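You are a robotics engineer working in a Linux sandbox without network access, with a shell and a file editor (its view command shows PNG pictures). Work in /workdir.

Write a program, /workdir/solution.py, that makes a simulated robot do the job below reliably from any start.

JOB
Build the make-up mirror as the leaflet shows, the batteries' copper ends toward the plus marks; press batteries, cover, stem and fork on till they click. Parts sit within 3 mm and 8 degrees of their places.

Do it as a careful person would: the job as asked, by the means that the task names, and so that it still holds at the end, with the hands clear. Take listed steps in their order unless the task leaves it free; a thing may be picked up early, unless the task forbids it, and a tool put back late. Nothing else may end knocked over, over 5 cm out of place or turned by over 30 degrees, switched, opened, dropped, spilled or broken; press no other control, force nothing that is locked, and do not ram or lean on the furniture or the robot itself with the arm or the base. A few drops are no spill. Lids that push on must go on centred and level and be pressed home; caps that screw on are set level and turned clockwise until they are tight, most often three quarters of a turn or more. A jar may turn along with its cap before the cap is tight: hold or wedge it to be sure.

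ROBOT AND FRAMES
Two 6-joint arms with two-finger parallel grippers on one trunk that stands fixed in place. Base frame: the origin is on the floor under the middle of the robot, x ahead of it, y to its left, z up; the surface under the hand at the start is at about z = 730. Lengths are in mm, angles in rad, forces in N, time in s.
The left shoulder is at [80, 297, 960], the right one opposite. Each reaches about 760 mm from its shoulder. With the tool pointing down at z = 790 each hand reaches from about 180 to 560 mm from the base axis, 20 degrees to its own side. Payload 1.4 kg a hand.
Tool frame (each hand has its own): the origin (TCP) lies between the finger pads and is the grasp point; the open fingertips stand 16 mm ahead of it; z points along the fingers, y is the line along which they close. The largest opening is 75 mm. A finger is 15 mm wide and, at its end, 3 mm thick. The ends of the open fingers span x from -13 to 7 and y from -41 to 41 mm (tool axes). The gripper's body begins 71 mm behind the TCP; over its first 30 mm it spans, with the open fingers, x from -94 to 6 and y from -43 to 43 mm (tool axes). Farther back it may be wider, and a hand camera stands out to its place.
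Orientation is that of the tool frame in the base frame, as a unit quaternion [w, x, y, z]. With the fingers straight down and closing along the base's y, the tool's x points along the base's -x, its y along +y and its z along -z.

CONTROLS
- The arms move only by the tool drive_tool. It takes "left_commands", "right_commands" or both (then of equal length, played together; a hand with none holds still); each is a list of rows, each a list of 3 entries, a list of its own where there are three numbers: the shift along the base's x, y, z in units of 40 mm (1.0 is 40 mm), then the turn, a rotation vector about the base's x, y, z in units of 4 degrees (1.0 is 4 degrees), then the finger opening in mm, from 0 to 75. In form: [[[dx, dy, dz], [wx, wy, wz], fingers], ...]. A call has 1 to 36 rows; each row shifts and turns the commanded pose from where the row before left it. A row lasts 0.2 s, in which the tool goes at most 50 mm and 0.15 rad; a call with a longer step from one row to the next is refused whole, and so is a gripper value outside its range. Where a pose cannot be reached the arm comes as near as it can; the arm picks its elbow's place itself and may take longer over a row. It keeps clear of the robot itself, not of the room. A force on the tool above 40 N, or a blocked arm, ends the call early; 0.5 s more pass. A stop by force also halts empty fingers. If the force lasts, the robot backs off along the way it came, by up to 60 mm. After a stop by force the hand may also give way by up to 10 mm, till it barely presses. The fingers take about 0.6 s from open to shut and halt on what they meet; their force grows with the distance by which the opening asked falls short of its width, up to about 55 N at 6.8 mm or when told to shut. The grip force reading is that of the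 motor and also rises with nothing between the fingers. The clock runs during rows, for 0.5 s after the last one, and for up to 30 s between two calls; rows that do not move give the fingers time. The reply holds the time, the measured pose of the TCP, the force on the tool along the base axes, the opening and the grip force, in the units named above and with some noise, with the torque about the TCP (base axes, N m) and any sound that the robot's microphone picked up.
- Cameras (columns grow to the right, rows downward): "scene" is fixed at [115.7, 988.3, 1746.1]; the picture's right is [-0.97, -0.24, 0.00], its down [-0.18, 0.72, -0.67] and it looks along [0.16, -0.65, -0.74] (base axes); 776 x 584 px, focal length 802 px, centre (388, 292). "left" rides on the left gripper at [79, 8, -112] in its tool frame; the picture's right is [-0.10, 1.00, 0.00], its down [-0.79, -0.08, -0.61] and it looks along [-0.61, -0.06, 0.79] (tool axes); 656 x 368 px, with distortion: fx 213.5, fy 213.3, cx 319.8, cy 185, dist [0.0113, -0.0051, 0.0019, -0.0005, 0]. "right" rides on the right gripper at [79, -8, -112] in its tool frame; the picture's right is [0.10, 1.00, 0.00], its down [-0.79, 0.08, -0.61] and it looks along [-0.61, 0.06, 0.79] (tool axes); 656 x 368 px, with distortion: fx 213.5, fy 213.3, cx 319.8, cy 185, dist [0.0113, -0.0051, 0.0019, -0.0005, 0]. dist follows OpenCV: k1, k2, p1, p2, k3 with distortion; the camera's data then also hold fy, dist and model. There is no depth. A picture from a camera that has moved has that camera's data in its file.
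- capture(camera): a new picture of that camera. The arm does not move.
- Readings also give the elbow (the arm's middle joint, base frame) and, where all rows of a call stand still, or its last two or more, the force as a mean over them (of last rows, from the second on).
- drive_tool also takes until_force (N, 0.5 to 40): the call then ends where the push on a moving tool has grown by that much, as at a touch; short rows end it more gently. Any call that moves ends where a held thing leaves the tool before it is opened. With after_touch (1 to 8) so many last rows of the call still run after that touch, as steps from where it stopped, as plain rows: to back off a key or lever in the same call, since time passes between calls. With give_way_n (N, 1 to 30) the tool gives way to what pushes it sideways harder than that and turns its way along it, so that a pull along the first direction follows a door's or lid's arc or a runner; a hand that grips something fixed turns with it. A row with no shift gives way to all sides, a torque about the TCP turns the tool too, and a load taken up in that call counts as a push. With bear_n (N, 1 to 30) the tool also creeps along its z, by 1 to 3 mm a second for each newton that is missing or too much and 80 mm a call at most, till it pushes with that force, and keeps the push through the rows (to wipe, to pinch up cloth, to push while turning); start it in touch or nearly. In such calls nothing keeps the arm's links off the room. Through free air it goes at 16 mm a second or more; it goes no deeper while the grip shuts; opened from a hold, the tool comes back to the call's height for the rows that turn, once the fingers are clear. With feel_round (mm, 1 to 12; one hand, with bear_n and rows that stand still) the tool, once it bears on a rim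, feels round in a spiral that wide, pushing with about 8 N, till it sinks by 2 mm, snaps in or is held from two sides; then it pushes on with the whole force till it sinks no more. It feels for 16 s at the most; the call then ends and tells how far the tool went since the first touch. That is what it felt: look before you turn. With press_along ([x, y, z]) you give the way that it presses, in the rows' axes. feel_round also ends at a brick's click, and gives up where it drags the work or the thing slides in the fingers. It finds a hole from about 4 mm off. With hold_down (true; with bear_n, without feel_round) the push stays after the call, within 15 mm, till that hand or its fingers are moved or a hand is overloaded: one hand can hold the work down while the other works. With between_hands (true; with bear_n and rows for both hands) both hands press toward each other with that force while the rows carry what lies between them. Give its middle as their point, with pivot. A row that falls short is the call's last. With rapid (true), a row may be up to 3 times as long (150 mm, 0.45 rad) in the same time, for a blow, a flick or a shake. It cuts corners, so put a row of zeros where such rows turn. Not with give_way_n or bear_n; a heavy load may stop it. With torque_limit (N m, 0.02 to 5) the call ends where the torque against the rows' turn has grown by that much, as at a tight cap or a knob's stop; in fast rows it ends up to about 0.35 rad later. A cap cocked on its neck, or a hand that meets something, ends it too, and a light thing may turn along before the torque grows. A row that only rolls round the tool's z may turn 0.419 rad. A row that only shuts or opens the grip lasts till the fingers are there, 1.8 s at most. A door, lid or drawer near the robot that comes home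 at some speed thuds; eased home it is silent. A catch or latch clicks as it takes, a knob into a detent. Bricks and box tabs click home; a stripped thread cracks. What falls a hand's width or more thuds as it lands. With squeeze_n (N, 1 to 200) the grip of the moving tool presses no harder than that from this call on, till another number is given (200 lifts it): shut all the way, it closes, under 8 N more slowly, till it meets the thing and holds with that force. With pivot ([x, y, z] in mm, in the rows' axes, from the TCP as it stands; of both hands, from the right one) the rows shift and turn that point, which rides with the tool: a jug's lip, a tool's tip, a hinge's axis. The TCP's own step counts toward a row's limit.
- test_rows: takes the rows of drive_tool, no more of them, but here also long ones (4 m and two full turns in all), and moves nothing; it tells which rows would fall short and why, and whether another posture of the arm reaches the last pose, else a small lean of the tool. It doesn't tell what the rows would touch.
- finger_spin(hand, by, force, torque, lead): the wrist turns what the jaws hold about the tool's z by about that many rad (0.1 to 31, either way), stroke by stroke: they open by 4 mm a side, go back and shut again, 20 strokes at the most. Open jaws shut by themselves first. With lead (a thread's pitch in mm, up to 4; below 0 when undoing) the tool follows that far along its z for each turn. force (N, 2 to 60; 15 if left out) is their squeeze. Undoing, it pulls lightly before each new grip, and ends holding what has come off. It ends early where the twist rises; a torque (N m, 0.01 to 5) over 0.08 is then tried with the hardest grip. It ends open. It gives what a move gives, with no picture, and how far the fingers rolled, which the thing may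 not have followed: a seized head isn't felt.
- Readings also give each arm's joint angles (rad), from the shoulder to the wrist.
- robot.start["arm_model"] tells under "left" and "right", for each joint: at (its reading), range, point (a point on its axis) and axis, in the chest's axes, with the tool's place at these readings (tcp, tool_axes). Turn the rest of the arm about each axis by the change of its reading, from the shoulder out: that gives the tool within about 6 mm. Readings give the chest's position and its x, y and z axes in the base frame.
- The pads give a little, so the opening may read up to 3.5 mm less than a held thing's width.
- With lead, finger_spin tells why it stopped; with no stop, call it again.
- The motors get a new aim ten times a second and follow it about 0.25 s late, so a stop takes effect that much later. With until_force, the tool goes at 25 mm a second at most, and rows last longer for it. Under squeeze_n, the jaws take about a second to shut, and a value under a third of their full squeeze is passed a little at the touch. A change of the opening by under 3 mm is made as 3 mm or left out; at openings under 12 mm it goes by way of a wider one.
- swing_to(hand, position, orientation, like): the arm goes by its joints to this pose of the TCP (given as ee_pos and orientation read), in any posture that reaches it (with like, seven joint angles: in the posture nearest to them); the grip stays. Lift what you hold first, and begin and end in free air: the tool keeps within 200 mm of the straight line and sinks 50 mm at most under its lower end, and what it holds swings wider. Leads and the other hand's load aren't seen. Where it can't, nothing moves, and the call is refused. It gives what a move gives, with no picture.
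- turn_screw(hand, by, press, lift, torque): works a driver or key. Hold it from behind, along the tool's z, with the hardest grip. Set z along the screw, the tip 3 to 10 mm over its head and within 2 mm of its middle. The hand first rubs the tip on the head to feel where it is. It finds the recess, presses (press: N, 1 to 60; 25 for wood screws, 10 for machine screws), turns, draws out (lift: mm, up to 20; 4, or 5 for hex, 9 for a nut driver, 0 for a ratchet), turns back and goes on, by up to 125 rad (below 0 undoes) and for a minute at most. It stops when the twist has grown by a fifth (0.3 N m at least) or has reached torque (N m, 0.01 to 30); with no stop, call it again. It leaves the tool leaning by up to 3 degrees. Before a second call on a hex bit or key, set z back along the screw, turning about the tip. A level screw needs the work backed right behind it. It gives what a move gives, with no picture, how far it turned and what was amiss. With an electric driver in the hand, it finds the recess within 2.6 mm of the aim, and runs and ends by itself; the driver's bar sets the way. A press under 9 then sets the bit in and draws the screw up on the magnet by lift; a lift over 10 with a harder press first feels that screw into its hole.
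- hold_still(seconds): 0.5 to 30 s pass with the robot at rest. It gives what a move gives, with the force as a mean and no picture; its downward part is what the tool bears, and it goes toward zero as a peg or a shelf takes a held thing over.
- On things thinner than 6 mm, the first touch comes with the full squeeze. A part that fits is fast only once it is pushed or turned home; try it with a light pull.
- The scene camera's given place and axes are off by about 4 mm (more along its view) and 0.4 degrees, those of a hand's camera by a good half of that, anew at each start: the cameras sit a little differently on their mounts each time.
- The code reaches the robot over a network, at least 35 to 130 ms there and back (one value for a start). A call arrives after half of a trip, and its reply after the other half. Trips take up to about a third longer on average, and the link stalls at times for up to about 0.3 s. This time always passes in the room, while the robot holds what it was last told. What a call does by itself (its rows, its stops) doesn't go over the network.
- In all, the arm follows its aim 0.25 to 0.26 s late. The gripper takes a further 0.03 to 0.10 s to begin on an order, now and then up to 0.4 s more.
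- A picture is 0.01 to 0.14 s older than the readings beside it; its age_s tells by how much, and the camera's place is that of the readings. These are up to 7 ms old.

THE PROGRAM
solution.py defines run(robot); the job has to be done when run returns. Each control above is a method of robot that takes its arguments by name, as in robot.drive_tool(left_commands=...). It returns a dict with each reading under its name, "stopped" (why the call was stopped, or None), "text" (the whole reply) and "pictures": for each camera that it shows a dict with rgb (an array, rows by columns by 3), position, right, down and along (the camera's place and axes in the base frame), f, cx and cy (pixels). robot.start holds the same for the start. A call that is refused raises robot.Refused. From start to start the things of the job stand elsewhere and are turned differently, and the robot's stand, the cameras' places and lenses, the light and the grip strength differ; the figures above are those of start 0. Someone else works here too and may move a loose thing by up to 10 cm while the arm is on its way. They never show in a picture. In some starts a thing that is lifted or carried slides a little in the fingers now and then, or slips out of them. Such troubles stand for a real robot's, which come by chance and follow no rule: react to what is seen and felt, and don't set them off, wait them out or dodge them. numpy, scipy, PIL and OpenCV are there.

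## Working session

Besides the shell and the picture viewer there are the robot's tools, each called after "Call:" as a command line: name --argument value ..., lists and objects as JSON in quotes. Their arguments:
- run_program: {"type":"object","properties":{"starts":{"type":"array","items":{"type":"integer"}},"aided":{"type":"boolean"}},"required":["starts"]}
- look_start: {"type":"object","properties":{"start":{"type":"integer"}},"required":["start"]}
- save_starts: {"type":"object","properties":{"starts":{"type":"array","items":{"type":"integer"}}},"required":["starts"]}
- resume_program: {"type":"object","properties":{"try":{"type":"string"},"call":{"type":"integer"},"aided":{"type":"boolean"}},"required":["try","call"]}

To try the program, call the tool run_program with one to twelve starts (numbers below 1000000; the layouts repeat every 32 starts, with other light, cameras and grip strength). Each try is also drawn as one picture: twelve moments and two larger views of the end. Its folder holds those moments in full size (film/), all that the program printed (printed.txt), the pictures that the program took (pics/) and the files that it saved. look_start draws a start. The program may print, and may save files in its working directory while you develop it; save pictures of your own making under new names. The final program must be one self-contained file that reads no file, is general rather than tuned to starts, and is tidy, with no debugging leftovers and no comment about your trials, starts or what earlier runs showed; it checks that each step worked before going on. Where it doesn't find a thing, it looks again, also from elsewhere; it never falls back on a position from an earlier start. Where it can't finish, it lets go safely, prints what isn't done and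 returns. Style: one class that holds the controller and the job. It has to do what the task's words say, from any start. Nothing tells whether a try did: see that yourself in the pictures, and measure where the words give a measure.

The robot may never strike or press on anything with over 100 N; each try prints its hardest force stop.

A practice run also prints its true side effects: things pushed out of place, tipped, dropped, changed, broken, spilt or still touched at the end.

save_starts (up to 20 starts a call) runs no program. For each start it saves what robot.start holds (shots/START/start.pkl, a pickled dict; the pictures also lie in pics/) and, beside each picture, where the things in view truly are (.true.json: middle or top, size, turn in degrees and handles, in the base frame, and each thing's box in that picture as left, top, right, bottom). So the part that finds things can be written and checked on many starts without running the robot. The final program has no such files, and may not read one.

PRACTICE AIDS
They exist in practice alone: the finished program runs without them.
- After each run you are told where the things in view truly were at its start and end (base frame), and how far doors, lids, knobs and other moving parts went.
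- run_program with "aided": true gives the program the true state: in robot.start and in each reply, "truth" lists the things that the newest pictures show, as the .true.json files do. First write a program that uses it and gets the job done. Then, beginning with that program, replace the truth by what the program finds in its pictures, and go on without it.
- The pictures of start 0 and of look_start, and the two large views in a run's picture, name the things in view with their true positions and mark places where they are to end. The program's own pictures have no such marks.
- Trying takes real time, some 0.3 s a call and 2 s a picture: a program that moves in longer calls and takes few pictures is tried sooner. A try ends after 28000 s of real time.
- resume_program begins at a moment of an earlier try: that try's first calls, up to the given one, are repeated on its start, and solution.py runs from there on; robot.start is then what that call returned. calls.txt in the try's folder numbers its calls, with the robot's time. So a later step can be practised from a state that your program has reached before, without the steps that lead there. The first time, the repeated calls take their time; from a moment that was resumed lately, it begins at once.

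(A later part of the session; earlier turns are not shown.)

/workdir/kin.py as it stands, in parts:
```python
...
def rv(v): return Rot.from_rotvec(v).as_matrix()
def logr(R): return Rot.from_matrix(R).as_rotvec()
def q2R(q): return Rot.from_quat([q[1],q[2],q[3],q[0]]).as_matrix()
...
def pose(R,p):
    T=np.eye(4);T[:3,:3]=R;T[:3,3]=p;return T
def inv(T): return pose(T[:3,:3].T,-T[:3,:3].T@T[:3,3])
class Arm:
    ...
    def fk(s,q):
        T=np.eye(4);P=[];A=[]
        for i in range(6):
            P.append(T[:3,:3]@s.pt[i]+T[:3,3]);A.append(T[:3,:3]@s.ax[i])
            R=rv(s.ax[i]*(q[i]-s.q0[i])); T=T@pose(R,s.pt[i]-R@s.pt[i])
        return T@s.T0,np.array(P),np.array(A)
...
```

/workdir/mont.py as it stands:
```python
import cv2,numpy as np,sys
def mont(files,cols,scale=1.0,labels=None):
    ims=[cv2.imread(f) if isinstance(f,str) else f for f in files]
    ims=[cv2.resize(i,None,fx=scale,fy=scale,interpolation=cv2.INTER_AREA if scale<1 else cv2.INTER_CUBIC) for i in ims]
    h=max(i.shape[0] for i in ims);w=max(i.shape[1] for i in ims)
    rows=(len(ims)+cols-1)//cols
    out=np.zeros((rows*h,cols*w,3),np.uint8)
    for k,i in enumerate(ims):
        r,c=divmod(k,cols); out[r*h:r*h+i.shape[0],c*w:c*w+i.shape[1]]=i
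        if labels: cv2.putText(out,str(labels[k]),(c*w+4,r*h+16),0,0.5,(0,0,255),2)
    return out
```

```bash
cd /workdir; ls runs/004_start0 runs/004_start0/pics; head -c 3500 runs/004_start0/printed.txt | cut -c1-400; cat runs/004_start0/calls.txt | cut -c1-200; python3 -c "
from mont import *
import glob
f=sorted(glob.glob('runs/004_start0/pics/*left.png'))[1:]
cv2.imwrite('v/a.png',mont([cv2.imread(x)[::-1,::-1] for x in f[:2]+f[3:]],2,1.4))
"
```

```text
runs/004_start0:
calls.txt
film
film.png
pics
printed.txt
solution.py

runs/004_start0/pics:
000_left.json
000_left.png
000_right.json
000_right.png
000_scene.json
000_scene.png
004_left.json
004_left.png
006_left.json
006_left.png
008_left.json
008_left.png
010_left.json
010_left.png
013_left.json
013_left.png
015_left.json
015_left.png
017_left.json
017_left.png
['Refused', 'start']
dict_keys(['stopped', 'text', 'time_s', 'left_ee_pos', 'left_orientation', 'left_contact_force', 'left_moment', 'left_finger_gap', 'left_finger_force', 'left_joint angles', 'left_elbow', 'right_ee_pos', 'right_orientation', 'right_contact_force', 'right_moment', 'right_finger_gap', 'right_finger_force', 'right_joint angles', 'right_elbow', 'chest position', 'chest axes', 'truth', 'pictures', 'arm_
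[{'name': 'earring dish', 'centre': [373.0, -172.0, 752.0], 'size': [57.0, 57.0, 24.0], 'yaw': 54.0, 'tilt': 0, 'foot_top_z': [740.0, 764.0]}, {'name': 'round mirror', 'centre': [502.0, -108.0, 799.0], 'size': [142.0, 14.0, 112.0], 'yaw': -86.0, 'tilt': 0, 'foot_top_z': [743.0, 855.0]}, {'name': 'battery', 'centre': [230.0, 201.0, 737.0], 'size': [50.0, 14.0, 14.0], 'yaw': -80.0, 'tilt': 9, 'foot_
right err [-2.  -0.3 -1.8] [-0.11  1.15 -0.57] None [] [1.1, -0.3, 0.0] 3.2 1.46
time_s: 3.2
left_ee_pos: [295.6, 263.4, 959.8]
left_orientation: [0.0, 0.003, 1.0, 0.004]
left_contact_force: [1.1, -0.3, -0.4]
left_mean force: [0.06, -0.07, 0.12]
left_moment: [-0.02, -0.01, 0.02]
left_finger_gap: 75.0
left_finger_force: 0.1
left_joint angles: [0.136, 0.044, 0.0, 1.861, 1.239, 1.58, 0.131]
left_elbow: [91.0, 295.9, 1224.0]
right_ee_pos: [278.0, -300.3, 958.2]
right_orientation: [-0.01, 0.005, 1.0, -0.001]
right_contact_force: [1.1, -0.3, 0.0]
right_mean force: [1.28, -0.16, 0.3]
right_moment: [0.0, 0.0, 0.01]
right_finger_gap: 75.0
right_finger_force: 0.0
right_joint angles: [0.0, -0.016, 0.0, 1.932, 1.244, 1.574, 0.01]
right_elbow: [75.9, -299.9, 1223.9]
right joints allow a turn about the tool's z of: [2.094, -2.094]
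chest position: [-0.0, -0.0, 959.8]
chest axes: [[1.0, 0.0, 0.0], [0.0, 1.0, 0.0], [0.0, 0.0, 1.0]]
dict_keys(['stopped', 'text', 'time_s', 'left_ee_pos', 'left_orientation', 'left_contact_force', 'left_mean force', 'left_moment', 'left_finger_gap', 'left_finger_force', 'left_joint angles', 'left_elbow', 'right_ee_pos', 'right_orientation', 'right_contact_force', 'right_mean force', 'right_moment', 'right_finger_gap', 'right_finger_force', 'right_joint angles', 'right_elbow', "right joints allow
left err [-0.4  0.4  2.3] [ 0.11 -0.69 -0.57] None [] [-2.6, 0.1, -0.8] 5.4 0.98
taken dict_keys(['stopped', 'text', 'taken', 'truth', 'pictures'])
left err [ 3.8 -0.9  8.8] [ 0.   -1.15 -0.34] None [] [-0.6, -0.9, 1.2] 7.0 0.7
taken dict_keys(['stopped', 'text', 'taken', 'truth', 'pictures'])
left err [ 3.8 -1.1  8.8] [ 0.   -1.15 -0.34] None [] [0.0, -0.3, -0.2] 8.2 0.
1 3.2 s drive_tool
2 5.4 s drive_tool
3 5.4 s capture
4 7.0 s drive_tool
5 7.0 s capture
6 8.2 s drive_tool
7 8.3 s capture
8 9.8 s drive_tool
9 9.9 s capture
10 13.1 s drive_tool
11 13.1 s capture
12 14.9 s drive_tool
13 14.9 s capture
14 17.9 s drive_tool
15 18.0 s capture
16 18.0 s test_rows
```

View /workdir/v/a.png

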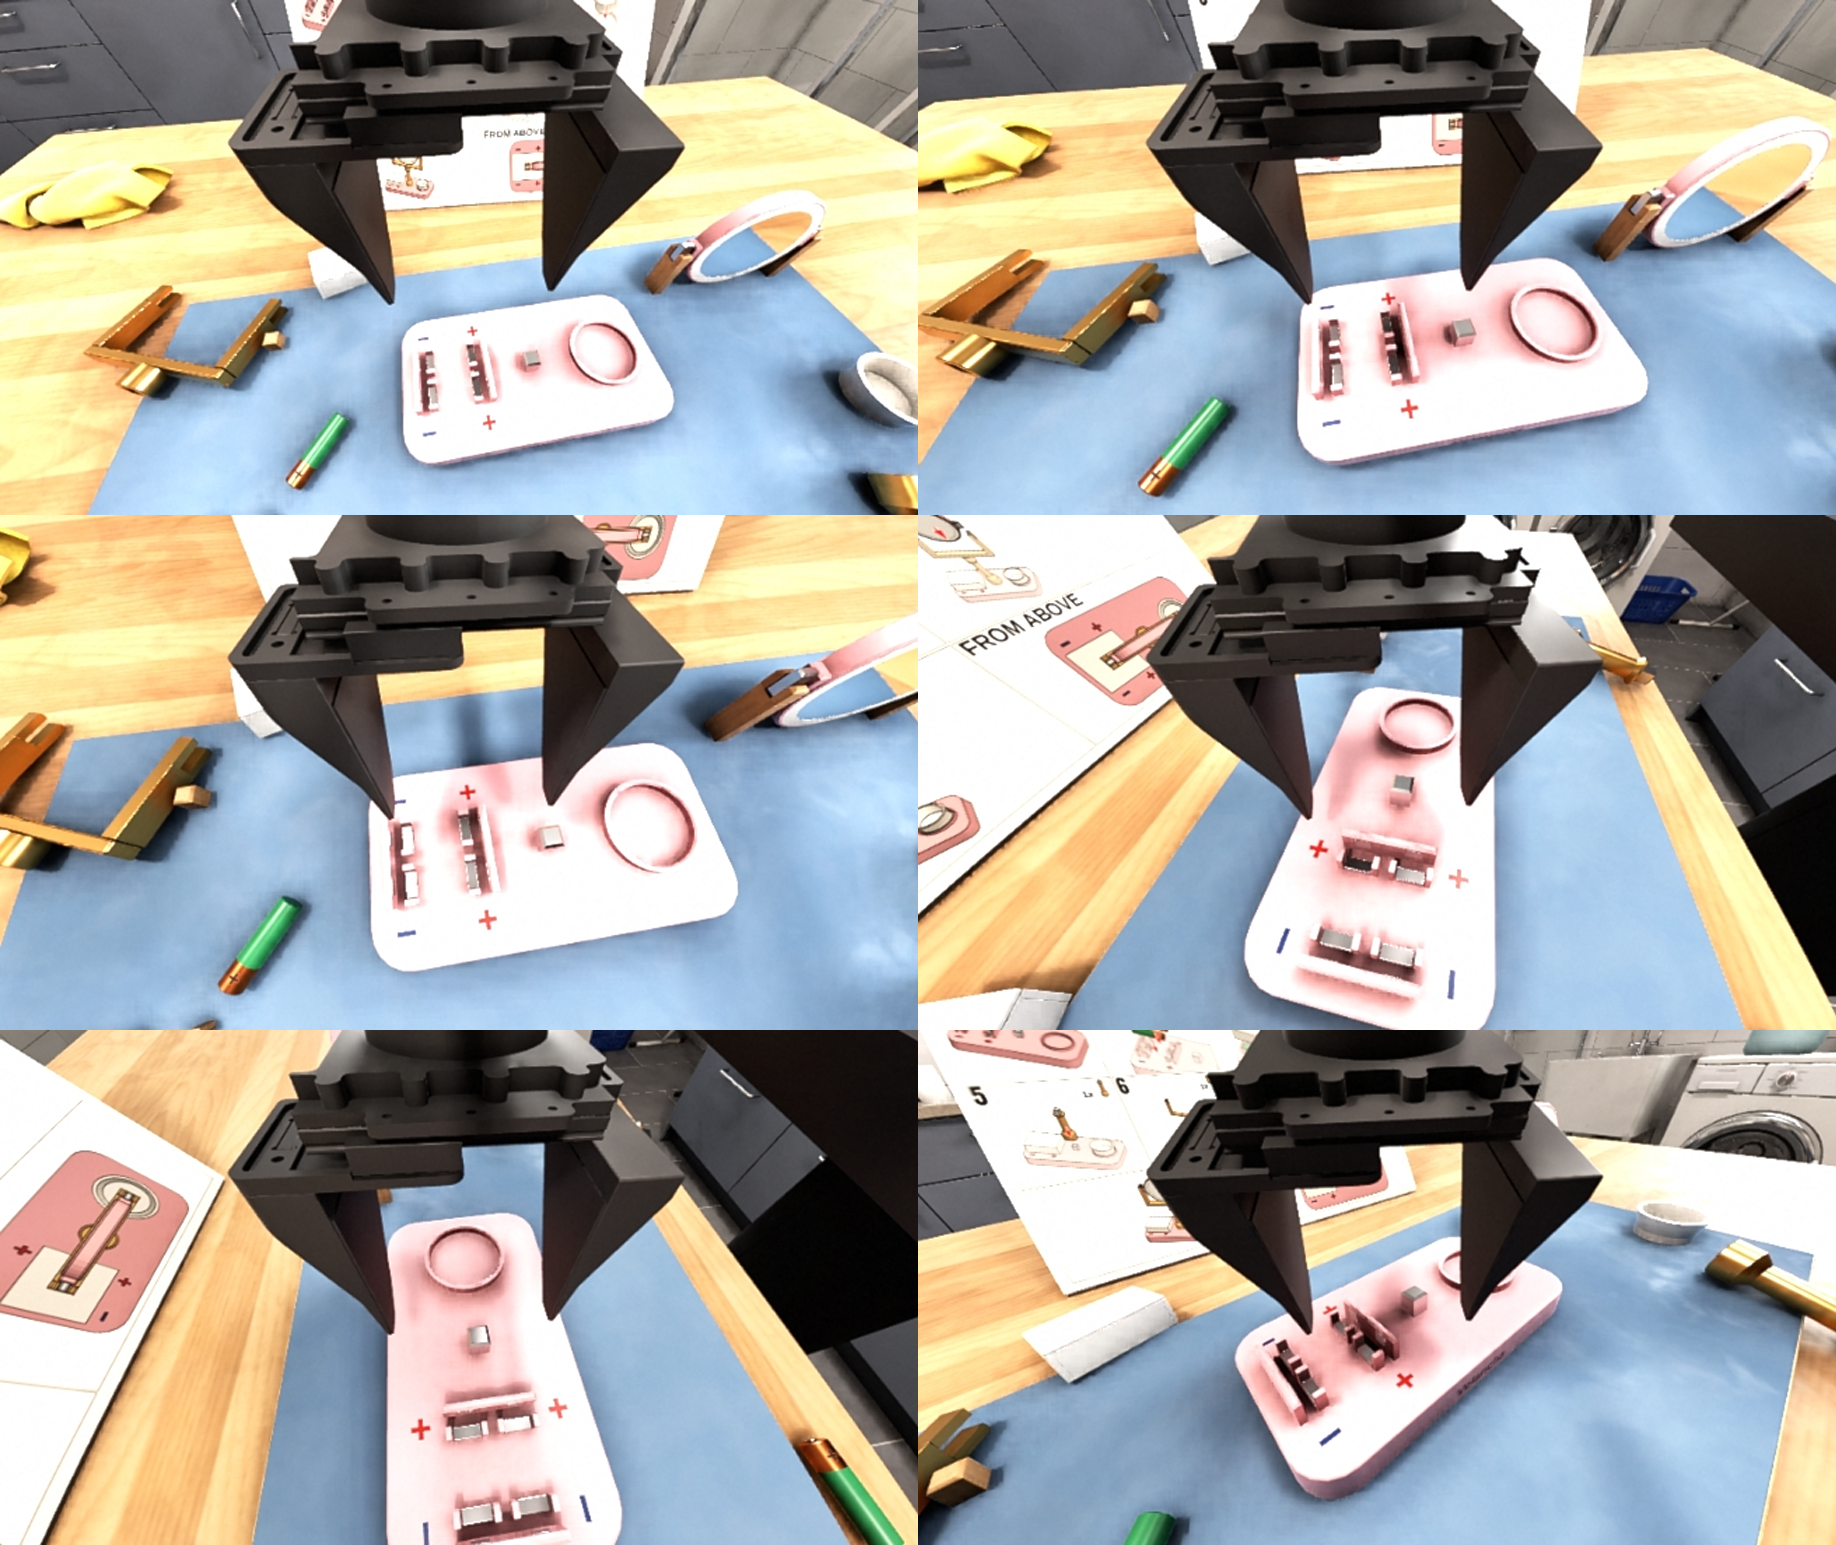

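```bash
cd /workdir; python3 -c "
from mont import *
cv2.imwrite('v/a.png',mont([cv2.imread(f'shots/{s}/pics/000_{\"left\" if s%2 else \"right\"}.png')[:270][::-1,::-1] for s in range(32)],4,0.72,list(range(32))))
"
```

```text
(no output)
```

View /workdir/v/a.png

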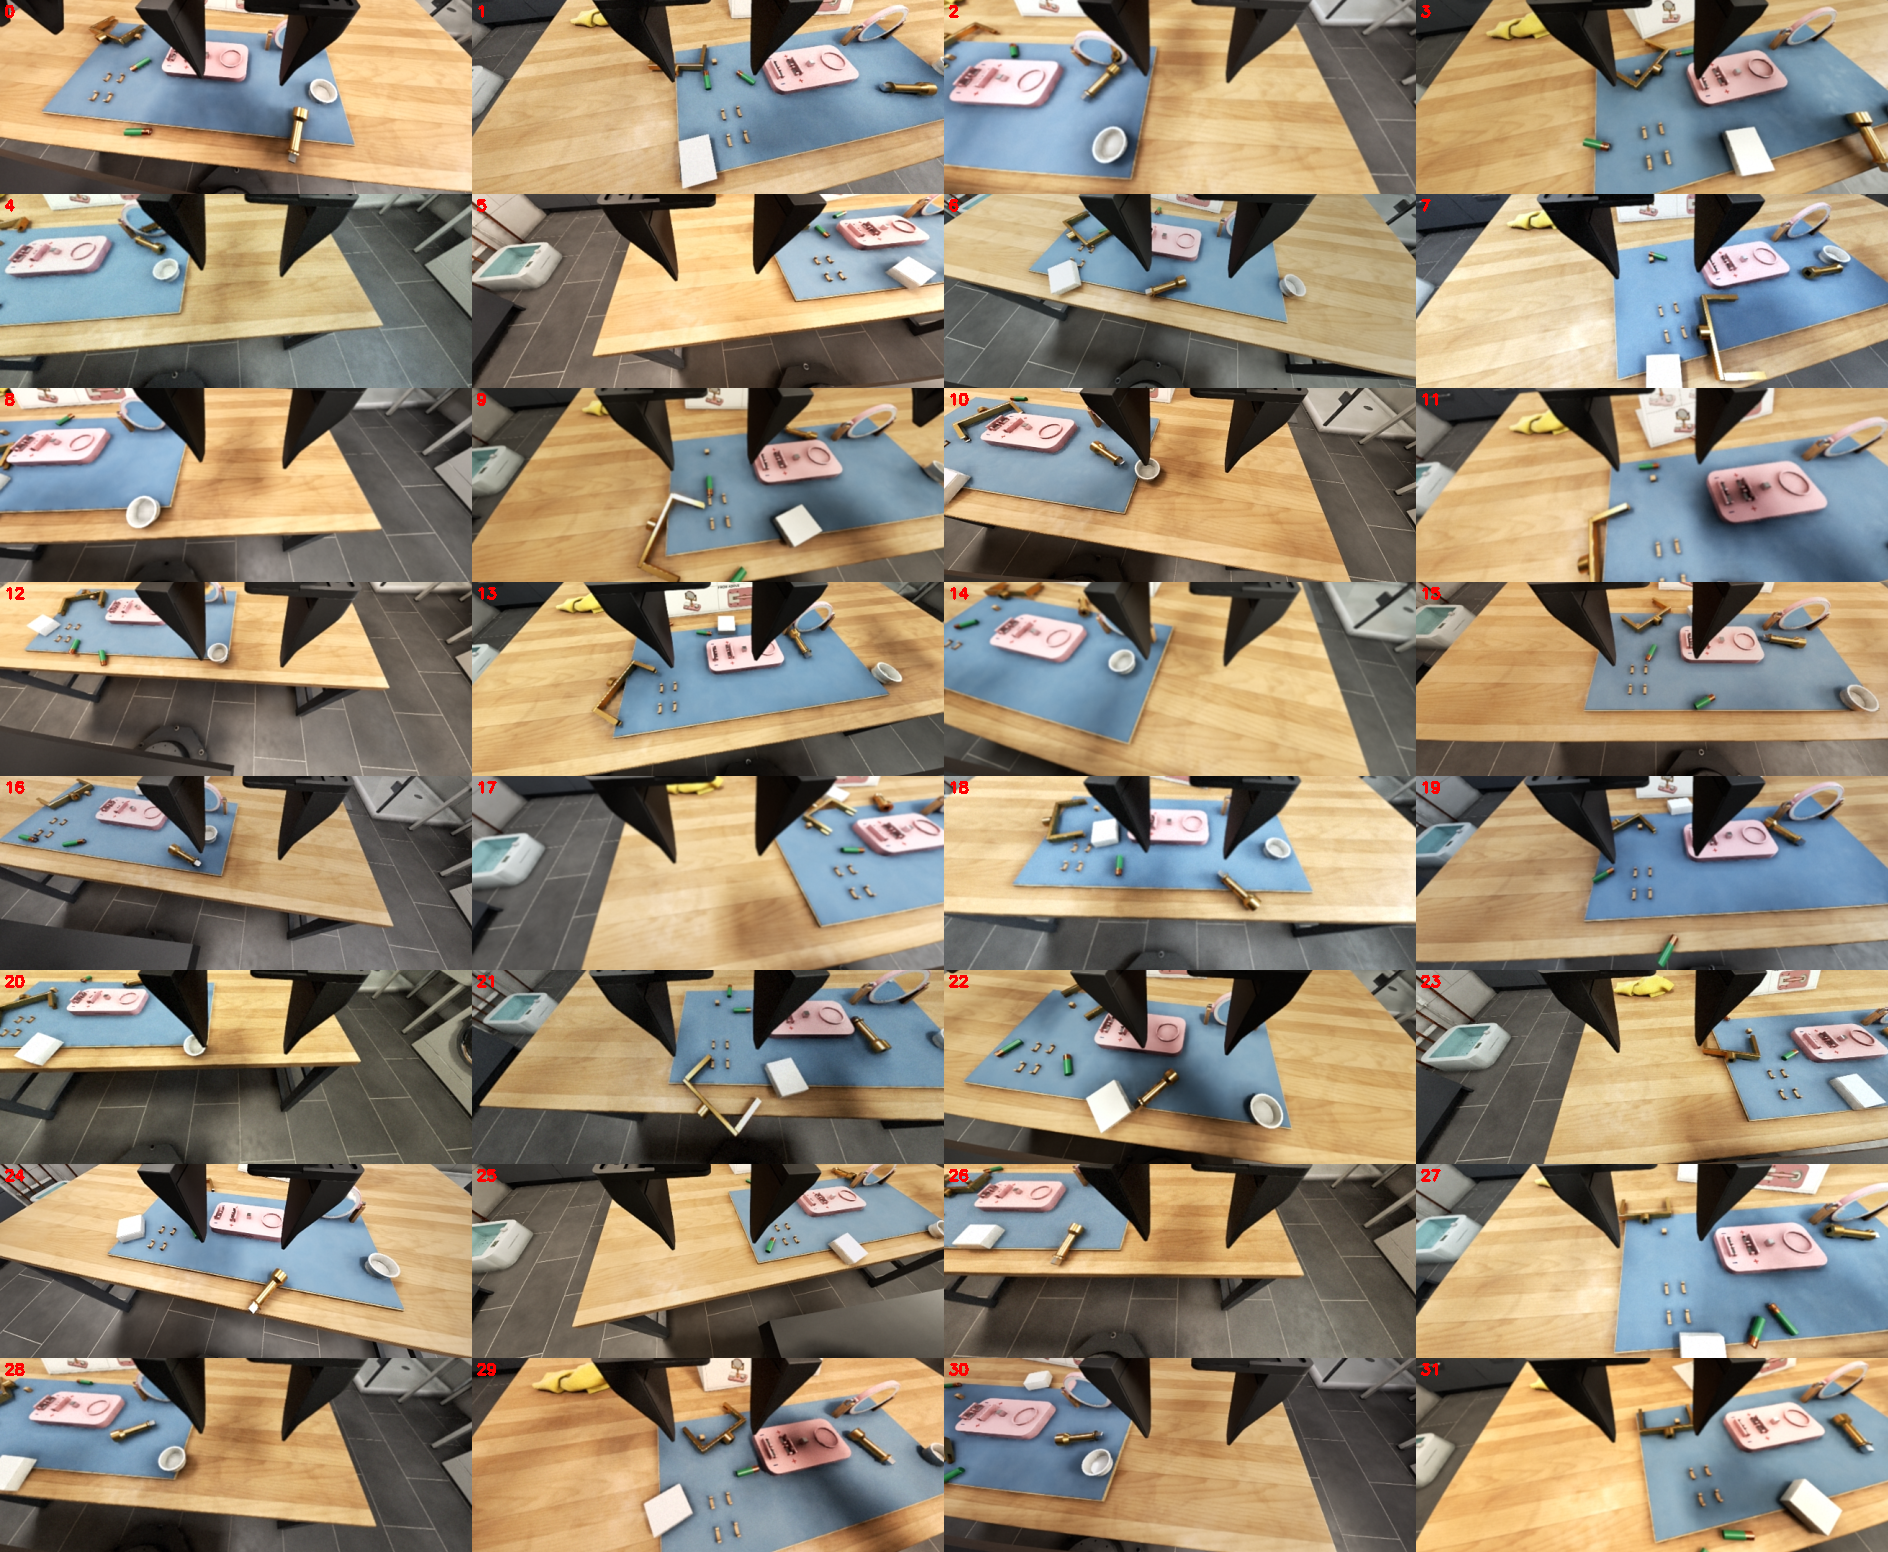

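```bash
cd /workdir; python3 -c "
from kin import *
import pickle,cv2
np.set_printoptions(precision=3,suppress=True,linewidth=200)
for st in range(32):
  d=pickle.load(open(f'shots/{st}/start.pkl','rb'))
  o=[]
  for h in ('left','right'):
    p=d['pictures'][h]; T=pose(q2R(d[h+'_orientation']),d[h+'_ee_pos'])
    C=inv(T)@pose(np.array([p['right'],p['down'],p['along']]).T,p['position'])
    g=cv2.cvtColor(p['rgb'],cv2.COLOR_RGB2GRAY)
    o.append(f\"{p['rgb'].shape[:2]} f{p['f']} {C[:3,3].round(0)} {C[:3,2].round(2)} sh{cv2.Laplacian(g,cv2.CV_32F).var():.0f} m{g.mean():.0f}\")
  print(st,*o,d['pictures']['scene']['f'],d['pictures']['scene']['rgb'].shape[:2])
print(p['dist'])
"
```

```text
0 (368, 656) f213.5 [  79.    7. -112.] [-0.61 -0.06  0.79] sh412 m160 (368, 656) f213.5 [  80.   -9. -112.] [-0.61  0.06  0.79] sh267 m133 802.3 (584, 776)
1 (368, 656) f213.5 [  79.    7. -112.] [-0.61 -0.06  0.79] sh374 m141 (368, 656) f213.5 [  80.   -9. -111.] [-0.61  0.06  0.79] sh186 m135 802.3 (584, 776)
2 (368, 656) f213.5 [  79.    7. -112.] [-0.61 -0.06  0.79] sh755 m144 (368, 656) f213.5 [  80.   -9. -112.] [-0.61  0.06  0.79] sh83 m147 579.5 (584, 776)
3 (368, 656) f213.5 [  79.    7. -112.] [-0.61 -0.06  0.79] sh117 m121 (368, 656) f213.5 [  80.   -8. -111.] [-0.61  0.06  0.79] sh745 m135 802.3 (584, 776)
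4 (368, 656) f213.5 [  79.    7. -112.] [-0.61 -0.06  0.79] sh216 m131 (368, 656) f213.5 [  80.   -9. -112.] [-0.61  0.06  0.79] sh186 m135 802.3 (584, 776)
5 (368, 656) f213.5 [  79.    7. -112.] [-0.61 -0.06  0.79] sh351 m131 (368, 656) f213.5 [  80.   -9. -112.] [-0.61  0.06  0.79] sh108 m147 658.2 (584, 776)
6 (368, 656) f213.5 [  78.    7. -112.] [-0.61 -0.06  0.79] sh192 m112 (368, 656) f213.5 [  80.   -9. -111.] [-0.61  0.06  0.79] sh351 m120 754.8 (584, 776)
7 (368, 656) f213.5 [  79.    7. -112.] [-0.61 -0.06  0.79] sh226 m141 (368, 656) f213.5 [  80.   -9. -112.] [-0.61  0.06  0.79] sh265 m117 802.3 (584, 776)
8 (368, 656) f213.5 [  79.    7. -112.] [-0.61 -0.06  0.79] sh144 m141 (368, 656) f213.5 [  79.   -9. -112.] [-0.61  0.06  0.79] sh137 m129 802.3 (584, 776)
9 (368, 656) f213.5 [  79.    7. -112.] [-0.61 -0.06  0.79] sh78 m117 (368, 656) f213.5 [  80.   -9. -111.] [-0.61  0.06  0.79] sh293 m129 612.1 (584, 776)
10 (368, 656) f213.5 [  79.    7. -112.] [-0.61 -0.06  0.79] sh352 m118 (368, 656) f213.5 [  80.   -9. -111.] [-0.61  0.06  0.79] sh849 m125 802.3 (584, 776)
11 (368, 656) f213.5 [  79.    7. -112.] [-0.61 -0.06  0.79] sh59 m134 (368, 656) f213.5 [  80.   -9. -111.] [-0.61  0.06  0.79] sh332 m123 720.6 (584, 776)
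12 (368, 656) f213.5 [  79.    7. -112.] [-0.61 -0.06  0.79] sh124 m118 (368, 656) f213.5 [  79.   -9. -112.] [-0.61  0.06  0.79] sh250 m121 736.5 (584, 776)
13 (368, 656) f213.5 [  78.    7. -112.] [-0.61 -0.06  0.79] sh273 m123 (368, 656) f213.5 [  81.   -9. -111.] [-0.61  0.06  0.79] sh67 m103 802.3 (584, 776)
14 (368, 656) f213.5 [  79.    7. -112.] [-0.61 -0.06  0.79] sh474 m137 (368, 656) f213.5 [  80.   -8. -111.] [-0.61  0.06  0.79] sh46 m141 802.3 (584, 776)
15 (368, 656) f213.5 [  79.    7. -112.] [-0.61 -0.06  0.79] sh204 m124 (368, 656) f213.5 [  80.   -8. -112.] [-0.61  0.06  0.79] sh352 m121 802.3 (584, 776)
16 (368, 656) f213.5 [  79.    7. -112.] [-0.61 -0.06  0.79] sh488 m146 (368, 656) f213.5 [  80.   -9. -112.] [-0.61  0.06  0.79] sh293 m110 802.3 (584, 776)
17 (368, 656) f213.5 [  79.    7. -112.] [-0.61 -0.06  0.79] sh54 m135 (368, 656) f213.5 [  80.   -9. -112.] [-0.61  0.06  0.79] sh58 m132 802.3 (584, 776)
18 (368, 656) f213.5 [  79.    7. -112.] [-0.61 -0.06  0.79] sh903 m142 (368, 656) f213.5 [  80.   -9. -112.] [-0.61  0.06  0.79] sh87 m141 524.8 (584, 776)
19 (368, 656) f213.5 [  78.    7. -112.] [-0.61 -0.06  0.79] sh107 m116 (368, 656) f213.5 [  80.   -8. -112.] [-0.61  0.06  0.79] sh159 m108 802.3 (584, 776)
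20 (368, 656) f213.5 [  79.    7. -112.] [-0.61 -0.06  0.79] sh65 m84 (368, 656) f213.5 [  80.   -9. -111.] [-0.61  0.06  0.79] sh385 m108 802.3 (584, 776)
21 (368, 656) f213.5 [  79.    7. -112.] [-0.61 -0.06  0.79] sh220 m104 (368, 656) f213.5 [  79.   -9. -111.] [-0.61  0.06  0.79] sh83 m124 802.3 (584, 776)
22 (368, 656) f213.5 [  79.    7. -112.] [-0.61 -0.06  0.79] sh102 m128 (368, 656) f213.5 [  80.   -9. -111.] [-0.61  0.06  0.79] sh208 m120 720.7 (584, 776)
23 (368, 656) f213.5 [  78.    7. -112.] [-0.61 -0.06  0.79] sh674 m128 (368, 656) f213.5 [  80.   -9. -111.] [-0.61  0.06  0.79] sh498 m149 802.3 (584, 776)
24 (368, 656) f213.5 [  79.    7. -112.] [-0.61 -0.06  0.79] sh1083 m123 (368, 656) f213.5 [  80.   -9. -112.] [-0.61  0.06  0.79] sh947 m134 716.1 (584, 776)
25 (368, 656) f213.5 [  79.    7. -112.] [-0.61 -0.06  0.79] sh535 m111 (368, 656) f213.5 [  80.   -9. -112.] [-0.61  0.06  0.79] sh95 m127 714.5 (584, 776)
26 (368, 656) f213.5 [  79.    7. -112.] [-0.61 -0.06  0.79] sh429 m115 (368, 656) f213.5 [  79.   -8. -112.] [-0.61  0.06  0.79] sh283 m111 752.2 (584, 776)
27 (368, 656) f213.5 [  79.    7. -112.] [-0.61 -0.06  0.79] sh186 m149 (368, 656) f213.5 [  80.   -8. -111.] [-0.61  0.06  0.79] sh103 m168 802.3 (584, 776)
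28 (368, 656) f213.5 [  79.    7. -112.] [-0.61 -0.06  0.79] sh88 m116 (368, 656) f213.5 [  79.   -9. -112.] [-0.61  0.06  0.79] sh150 m113 609.5 (584, 776)
29 (368, 656) f213.5 [  79.    7. -112.] [-0.61 -0.06  0.79] sh161 m129 (368, 656) f213.5 [  80.   -8. -111.] [-0.61  0.06  0.79] sh218 m135 802.3 (584, 776)
30 (368, 656) f213.5 [  79.    7. -112.] [-0.61 -0.06  0.79] sh108 m117 (368, 656) f213.5 [  80.   -9. -112.] [-0.61  0.06  0.79] sh234 m112 786.0 (584, 776)
31 (368, 656) f213.5 [  79.    7. -112.] [-0.61 -0.06  0.79] sh85 m140 (368, 656) f213.5 [  80.   -8. -111.] [-0.61  0.06  0.79] sh193 m128 746.9 (584, 776)
[ 0.011 -0.005  0.002 -0.001  0.   ]
```

```bash
cd /workdir; cat > probe.py <<'E'
from kin import *
import pickle, time
D=np.radians
def down(p,yaw=0,tilt=0,roll=0):
    return pose(rv([0,0,D(yaw)])@rv([0,-D(tilt),0])@np.diag([-1.,1,-1])@rv([0,0,D(roll)]),p)
class P:
    def __init__(s,robot):
        s.r=robot; st=s.st=robot.start; s.last=st
        s.arm={h:Arm(st['arm_model'][h],np.array([0,0,960.])) for h in('left','right')}
        s.cur={h:s.meas(h) for h in s.arm}
        s.q={h:s.jq(h) for h in s.arm}
        s.g={h:75 for h in s.arm}
        s.log=[]; s.pics=[]
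        s.cam={}
        for h in s.arm:
            if h in st['pictures']:
                p=st['pictures'][h]
                s.cam[h]=inv(s.cur[h])@pose(np.array([p['right'],p['down'],p['along']]).T,p['position'])
    def meas(s,h): return pose(q2R(s.last[h+'_orientation']),s.last[h+'_ee_pos'])
    def jq(s,h): return np.array(s.last[h+'_joint angles'])[[0,1,3,4,5,6]]
    def rows(s,h,Ts,g=None,extra=2,**kw):
        if g is not None: s.g[h]=g
        rows=[];c=s.cur[h]
        for T in Ts:
            rows.append([list((T[:3,3]-c[:3,3])/40),list(logr(T[:3,:3]@c[:3,:3].T)/D(4)),s.g[h]]);c=T
        rows+=[[[0,0,0],[0,0,0],s.g[h]]]*extra
        for i in range(0,len(rows),36):
            s.last=s.r.drive_tool(**{h+'_commands':rows[i:i+36]},**kw)
        s.cur[h]=c; s.q[h]=s.arm[h].ik(c,s.q[h])[0]
        s.log.append(dict(h=h,cmd=c,qc=s.q[h],q=s.jq(h),T=s.meas(h),F=s.last[h+'_contact_force'],M=s.last[h+'_moment'],stopped=s.last['stopped'],t=s.last['time_s']))
        if s.last['stopped']: print('STOP',s.last['stopped'])
        return s.last
    def line(s,h,T,step=30,**kw):
        c=s.cur[h];dp=T[:3,3]-c[:3,3]; w=logr(T[:3,:3]@c[:3,:3].T)
        n=int(max(1,np.ceil(np.linalg.norm(dp)/step),np.ceil(np.linalg.norm(w)/0.12)))
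        return s.rows(h,[pose(rv(w*k/n)@c[:3,:3],c[:3,3]+dp*k/n) for k in range(1,n+1)],**kw)
    def joint(s,h,q,**kw):
        q0=s.q[h];n=int(max(1,np.ceil(np.abs(q-q0).sum()/0.13)))
        Ts=[s.arm[h].fk(q0+(q-q0)*k/n)[0] for k in range(1,n+1)]
        s.q[h]=q
        return s.rows(h,Ts,**kw)
    def ik(s,h,T):
        d=T[:2,3]-s.arm[h].pt[0][:2]; a=np.arctan2(d[1],d[0])*s.arm[h].ax[0][2]
        return s.arm[h].ik(T,[a,0.5,1.6,0.8,1.57,0])
    def shot(s,h,tag=''):
        r=s.r.capture(camera=h); p=dict(r['pictures'][h]); p['tag']=tag;p['h']=h;p['truth']=r.get('truth')
        if h!='scene': p['q']=s.jq(h);p['T']=s.meas(h);p['qc']=s.q[h];p['gap']=s.last[h+'_finger_gap']
        s.pics.append(p); return p
    def thing(s,name,k=0):
        return [t for t in (s.last.get('truth') or s.st['truth']) if t['name']==name][k]
    def save(s):
        pickle.dump(dict(log=s.log,pics=s.pics,start=s.st),open('data.pkl','wb'))
E
cat > solution.py <<'E'
import sys; sys.path.insert(0,'/workdir')
from probe import *
def run(robot):
    p=P(robot)
    tr={}
    for t in robot.start['truth']: tr.setdefault(t['name'],t)
    def look(h,name,off,views):
        c=np.array(tr[name]['centre'])+off
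        for yaw,tilt,dist,ang in views:
            T=down([0,0,0],yaw,tilt)
            C=T@p.cam[h]
            d=C[:3,:3]@np.array([0,-np.sin(D(ang)),np.cos(D(ang))])
            T[:3,3]=c-d*dist-C[:3,3]
            q,e=p.ik(h,T)
            if e>1 or T[2,3]<(885 if name=='round mirror' else 800): print('skip',name,yaw,tilt,e,T[:3,3]);continue
            U=p.cur[h].copy();U[2,3]=max(U[2,3],905);p.line(h,U,extra=0)
            U=T.copy();U[2,3]=max(U[2,3],905);p.line(h,U,extra=0)
            p.line(h,T,extra=3)
            p.shot(h,name)
    p.line('right',down([250,-450,960]))
    V=[(-20,0,185,25),(-80,-10,185,25),(40,0,185,25),(-40,30,190,22),(-100,15,190,22)]
    look('left','mirror base',[0,45,5],V)
    look('left','mirror fork',[0,0,0],V+[(90,0,190,22)])
    look('left','battery cover',[0,0,0],V[:2]+V[3:])
    look('left','battery',[0,0,0],V[:2])
    p.line('left',down([300,300,960]))
    V=[(20,0,185,25),(80,-10,185,25),(-40,0,185,25),(40,30,190,22),(100,15,190,22)]
    look('right','mirror base',[0,-25,5],V)
    look('right','round mirror',[0,0,0],[(0,30,260,28),(60,0,230,25),(0,0,230,28),(-60,0,240,25)])
    look('right','mirror stem',[0,0,0],[(20,0,185,25),(60,-15,185,25),(-30,-15,185,25)])
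    look('right','earring dish',[0,0,0],[(0,-10,185,25),(-50,15,190,22)])
    p.save()
E
```

```text
(no output)
```

Call:
run_program --starts '[23]' --aided true

```text
start 23: the program ran to its end; ended at 171 s after 114 calls; force stops 1, the hardest at 40 N; side effects: none; picture: runs/005_start23/film.png
truly, at the start (base frame, mm): earring dish middle [387.0, -309.0, 752.0], turned -135.0 degrees; round mirror middle [469.0, -270.0, 799.0], turned -89.0 degrees; battery middle [370.0, 105.0, 747.0], turned -67.0 degrees; battery middle [532.0, 234.0, 744.0], turned -162.0 degrees; battery cover middle [264.0, 20.0, 752.0], turned 6.0 degrees; mirror stem middle [382.0, -233.0, 754.0], turned 99.0 degrees; mirror fork middle [408.0, 261.0, 749.0], turned 74.0 degrees; mirror base middle [399.0, -47.0, 758.0], turned -89.0 degrees; blue work board middle [379.0, -47.0, 766.0], turned -89.0 degrees
truly, at the end (base frame, mm): earring dish middle [387.0, -309.0, 752.0], turned -135.0 degrees; round mirror middle [468.0, -270.0, 799.0], turned -89.0 degrees; battery middle [370.0, 105.0, 747.0], turned -67.0 degrees; battery middle [533.0, 230.0, 744.0], turned -162.0 degrees; battery cover middle [264.0, 20.0, 752.0], turned 6.0 degrees; mirror stem middle [382.0, -233.0, 754.0], turned 99.0 degrees; mirror fork middle [408.0, 261.0, 749.0], turned 74.0 degrees; mirror base middle [399.0, -47.0, 758.0], turned -89.0 degrees; blue work board middle [379.0, -47.0, 766.0], turned -89.0 degrees; face cloth middle [726.0, 503.0, 748.0], its own corners [[783.0, 506.0, 733.0], [761.0, 402.0, 748.0], [708.0, 380.0, 759.0], [780.0, 620.0, 733.0]], 29% lying open
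skip mirror base -20 0 8.637850951983074 [433.09065277 -17.96403139 831.53879989]
skip mirror base -80 -10 34.577572374839036 [404.18785222 -50.66523648 823.98664561]
skip round mirror 0 0 22.352309542946916 [ 509.32669399 -265.59083577  914.22308541]
STOP stopped in row 6 (right hand): the force on the tool passed its limit at 40 N (the readings are from after the stop); the commanded pose is now the measured one
```

```bash
cd /workdir; ls runs/005_start23; cat > ld.py <<'E'
import pickle,cv2,numpy as np
from mont import mont
def load(r):
    import glob
    return pickle.load(open(glob.glob(f'/workdir/runs/{r}*/data.pkl')[0],'rb'))
def bgr(p): return np.ascontiguousarray(p['rgb'][:,:,::-1])
E
python3 -c "
from ld import *
d=load('005')
print([(i,p['tag']) for i,p in enumerate(d['pics'])])
print([(i,l['h'],l['T'][:3,3]) for i,l in enumerate(d['log']) if l['stopped']])
ims=[bgr(p)[0:200,168:488][::-1,::-1] for p in d['pics']]
cv2.imwrite('v/a.png',mont(ims[:12],3,2.0,list(range(12))))
cv2.imwrite('v/b.png',mont(ims[12:],3,2.0,list(range(12,40))))
"
```

```text
calls.txt
data.pkl
film
film.png
pics
printed.txt
solution.py
[(0, 'mirror base'), (1, 'mirror base'), (2, 'mirror base'), (3, 'mirror fork'), (4, 'mirror fork'), (5, 'mirror fork'), (6, 'mirror fork'), (7, 'mirror fork'), (8, 'mirror fork'), (9, 'battery cover'), (10, 'battery cover'), (11, 'battery cover'), (12, 'battery cover'), (13, 'battery'), (14, 'battery'), (15, 'mirror base'), (16, 'mirror base'), (17, 'mirror base'), (18, 'mirror base'), (19, 'mirror base'), (20, 'round mirror'), (21, 'round mirror'), (22, 'round mirror'), (23, 'mirror stem'), (24, 'mirror stem'), (25, 'mirror stem'), (26, 'earring dish'), (27, 'earring dish')]
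[(76, 'right', array([ 426.4, -210.6,  837.2]))]
```

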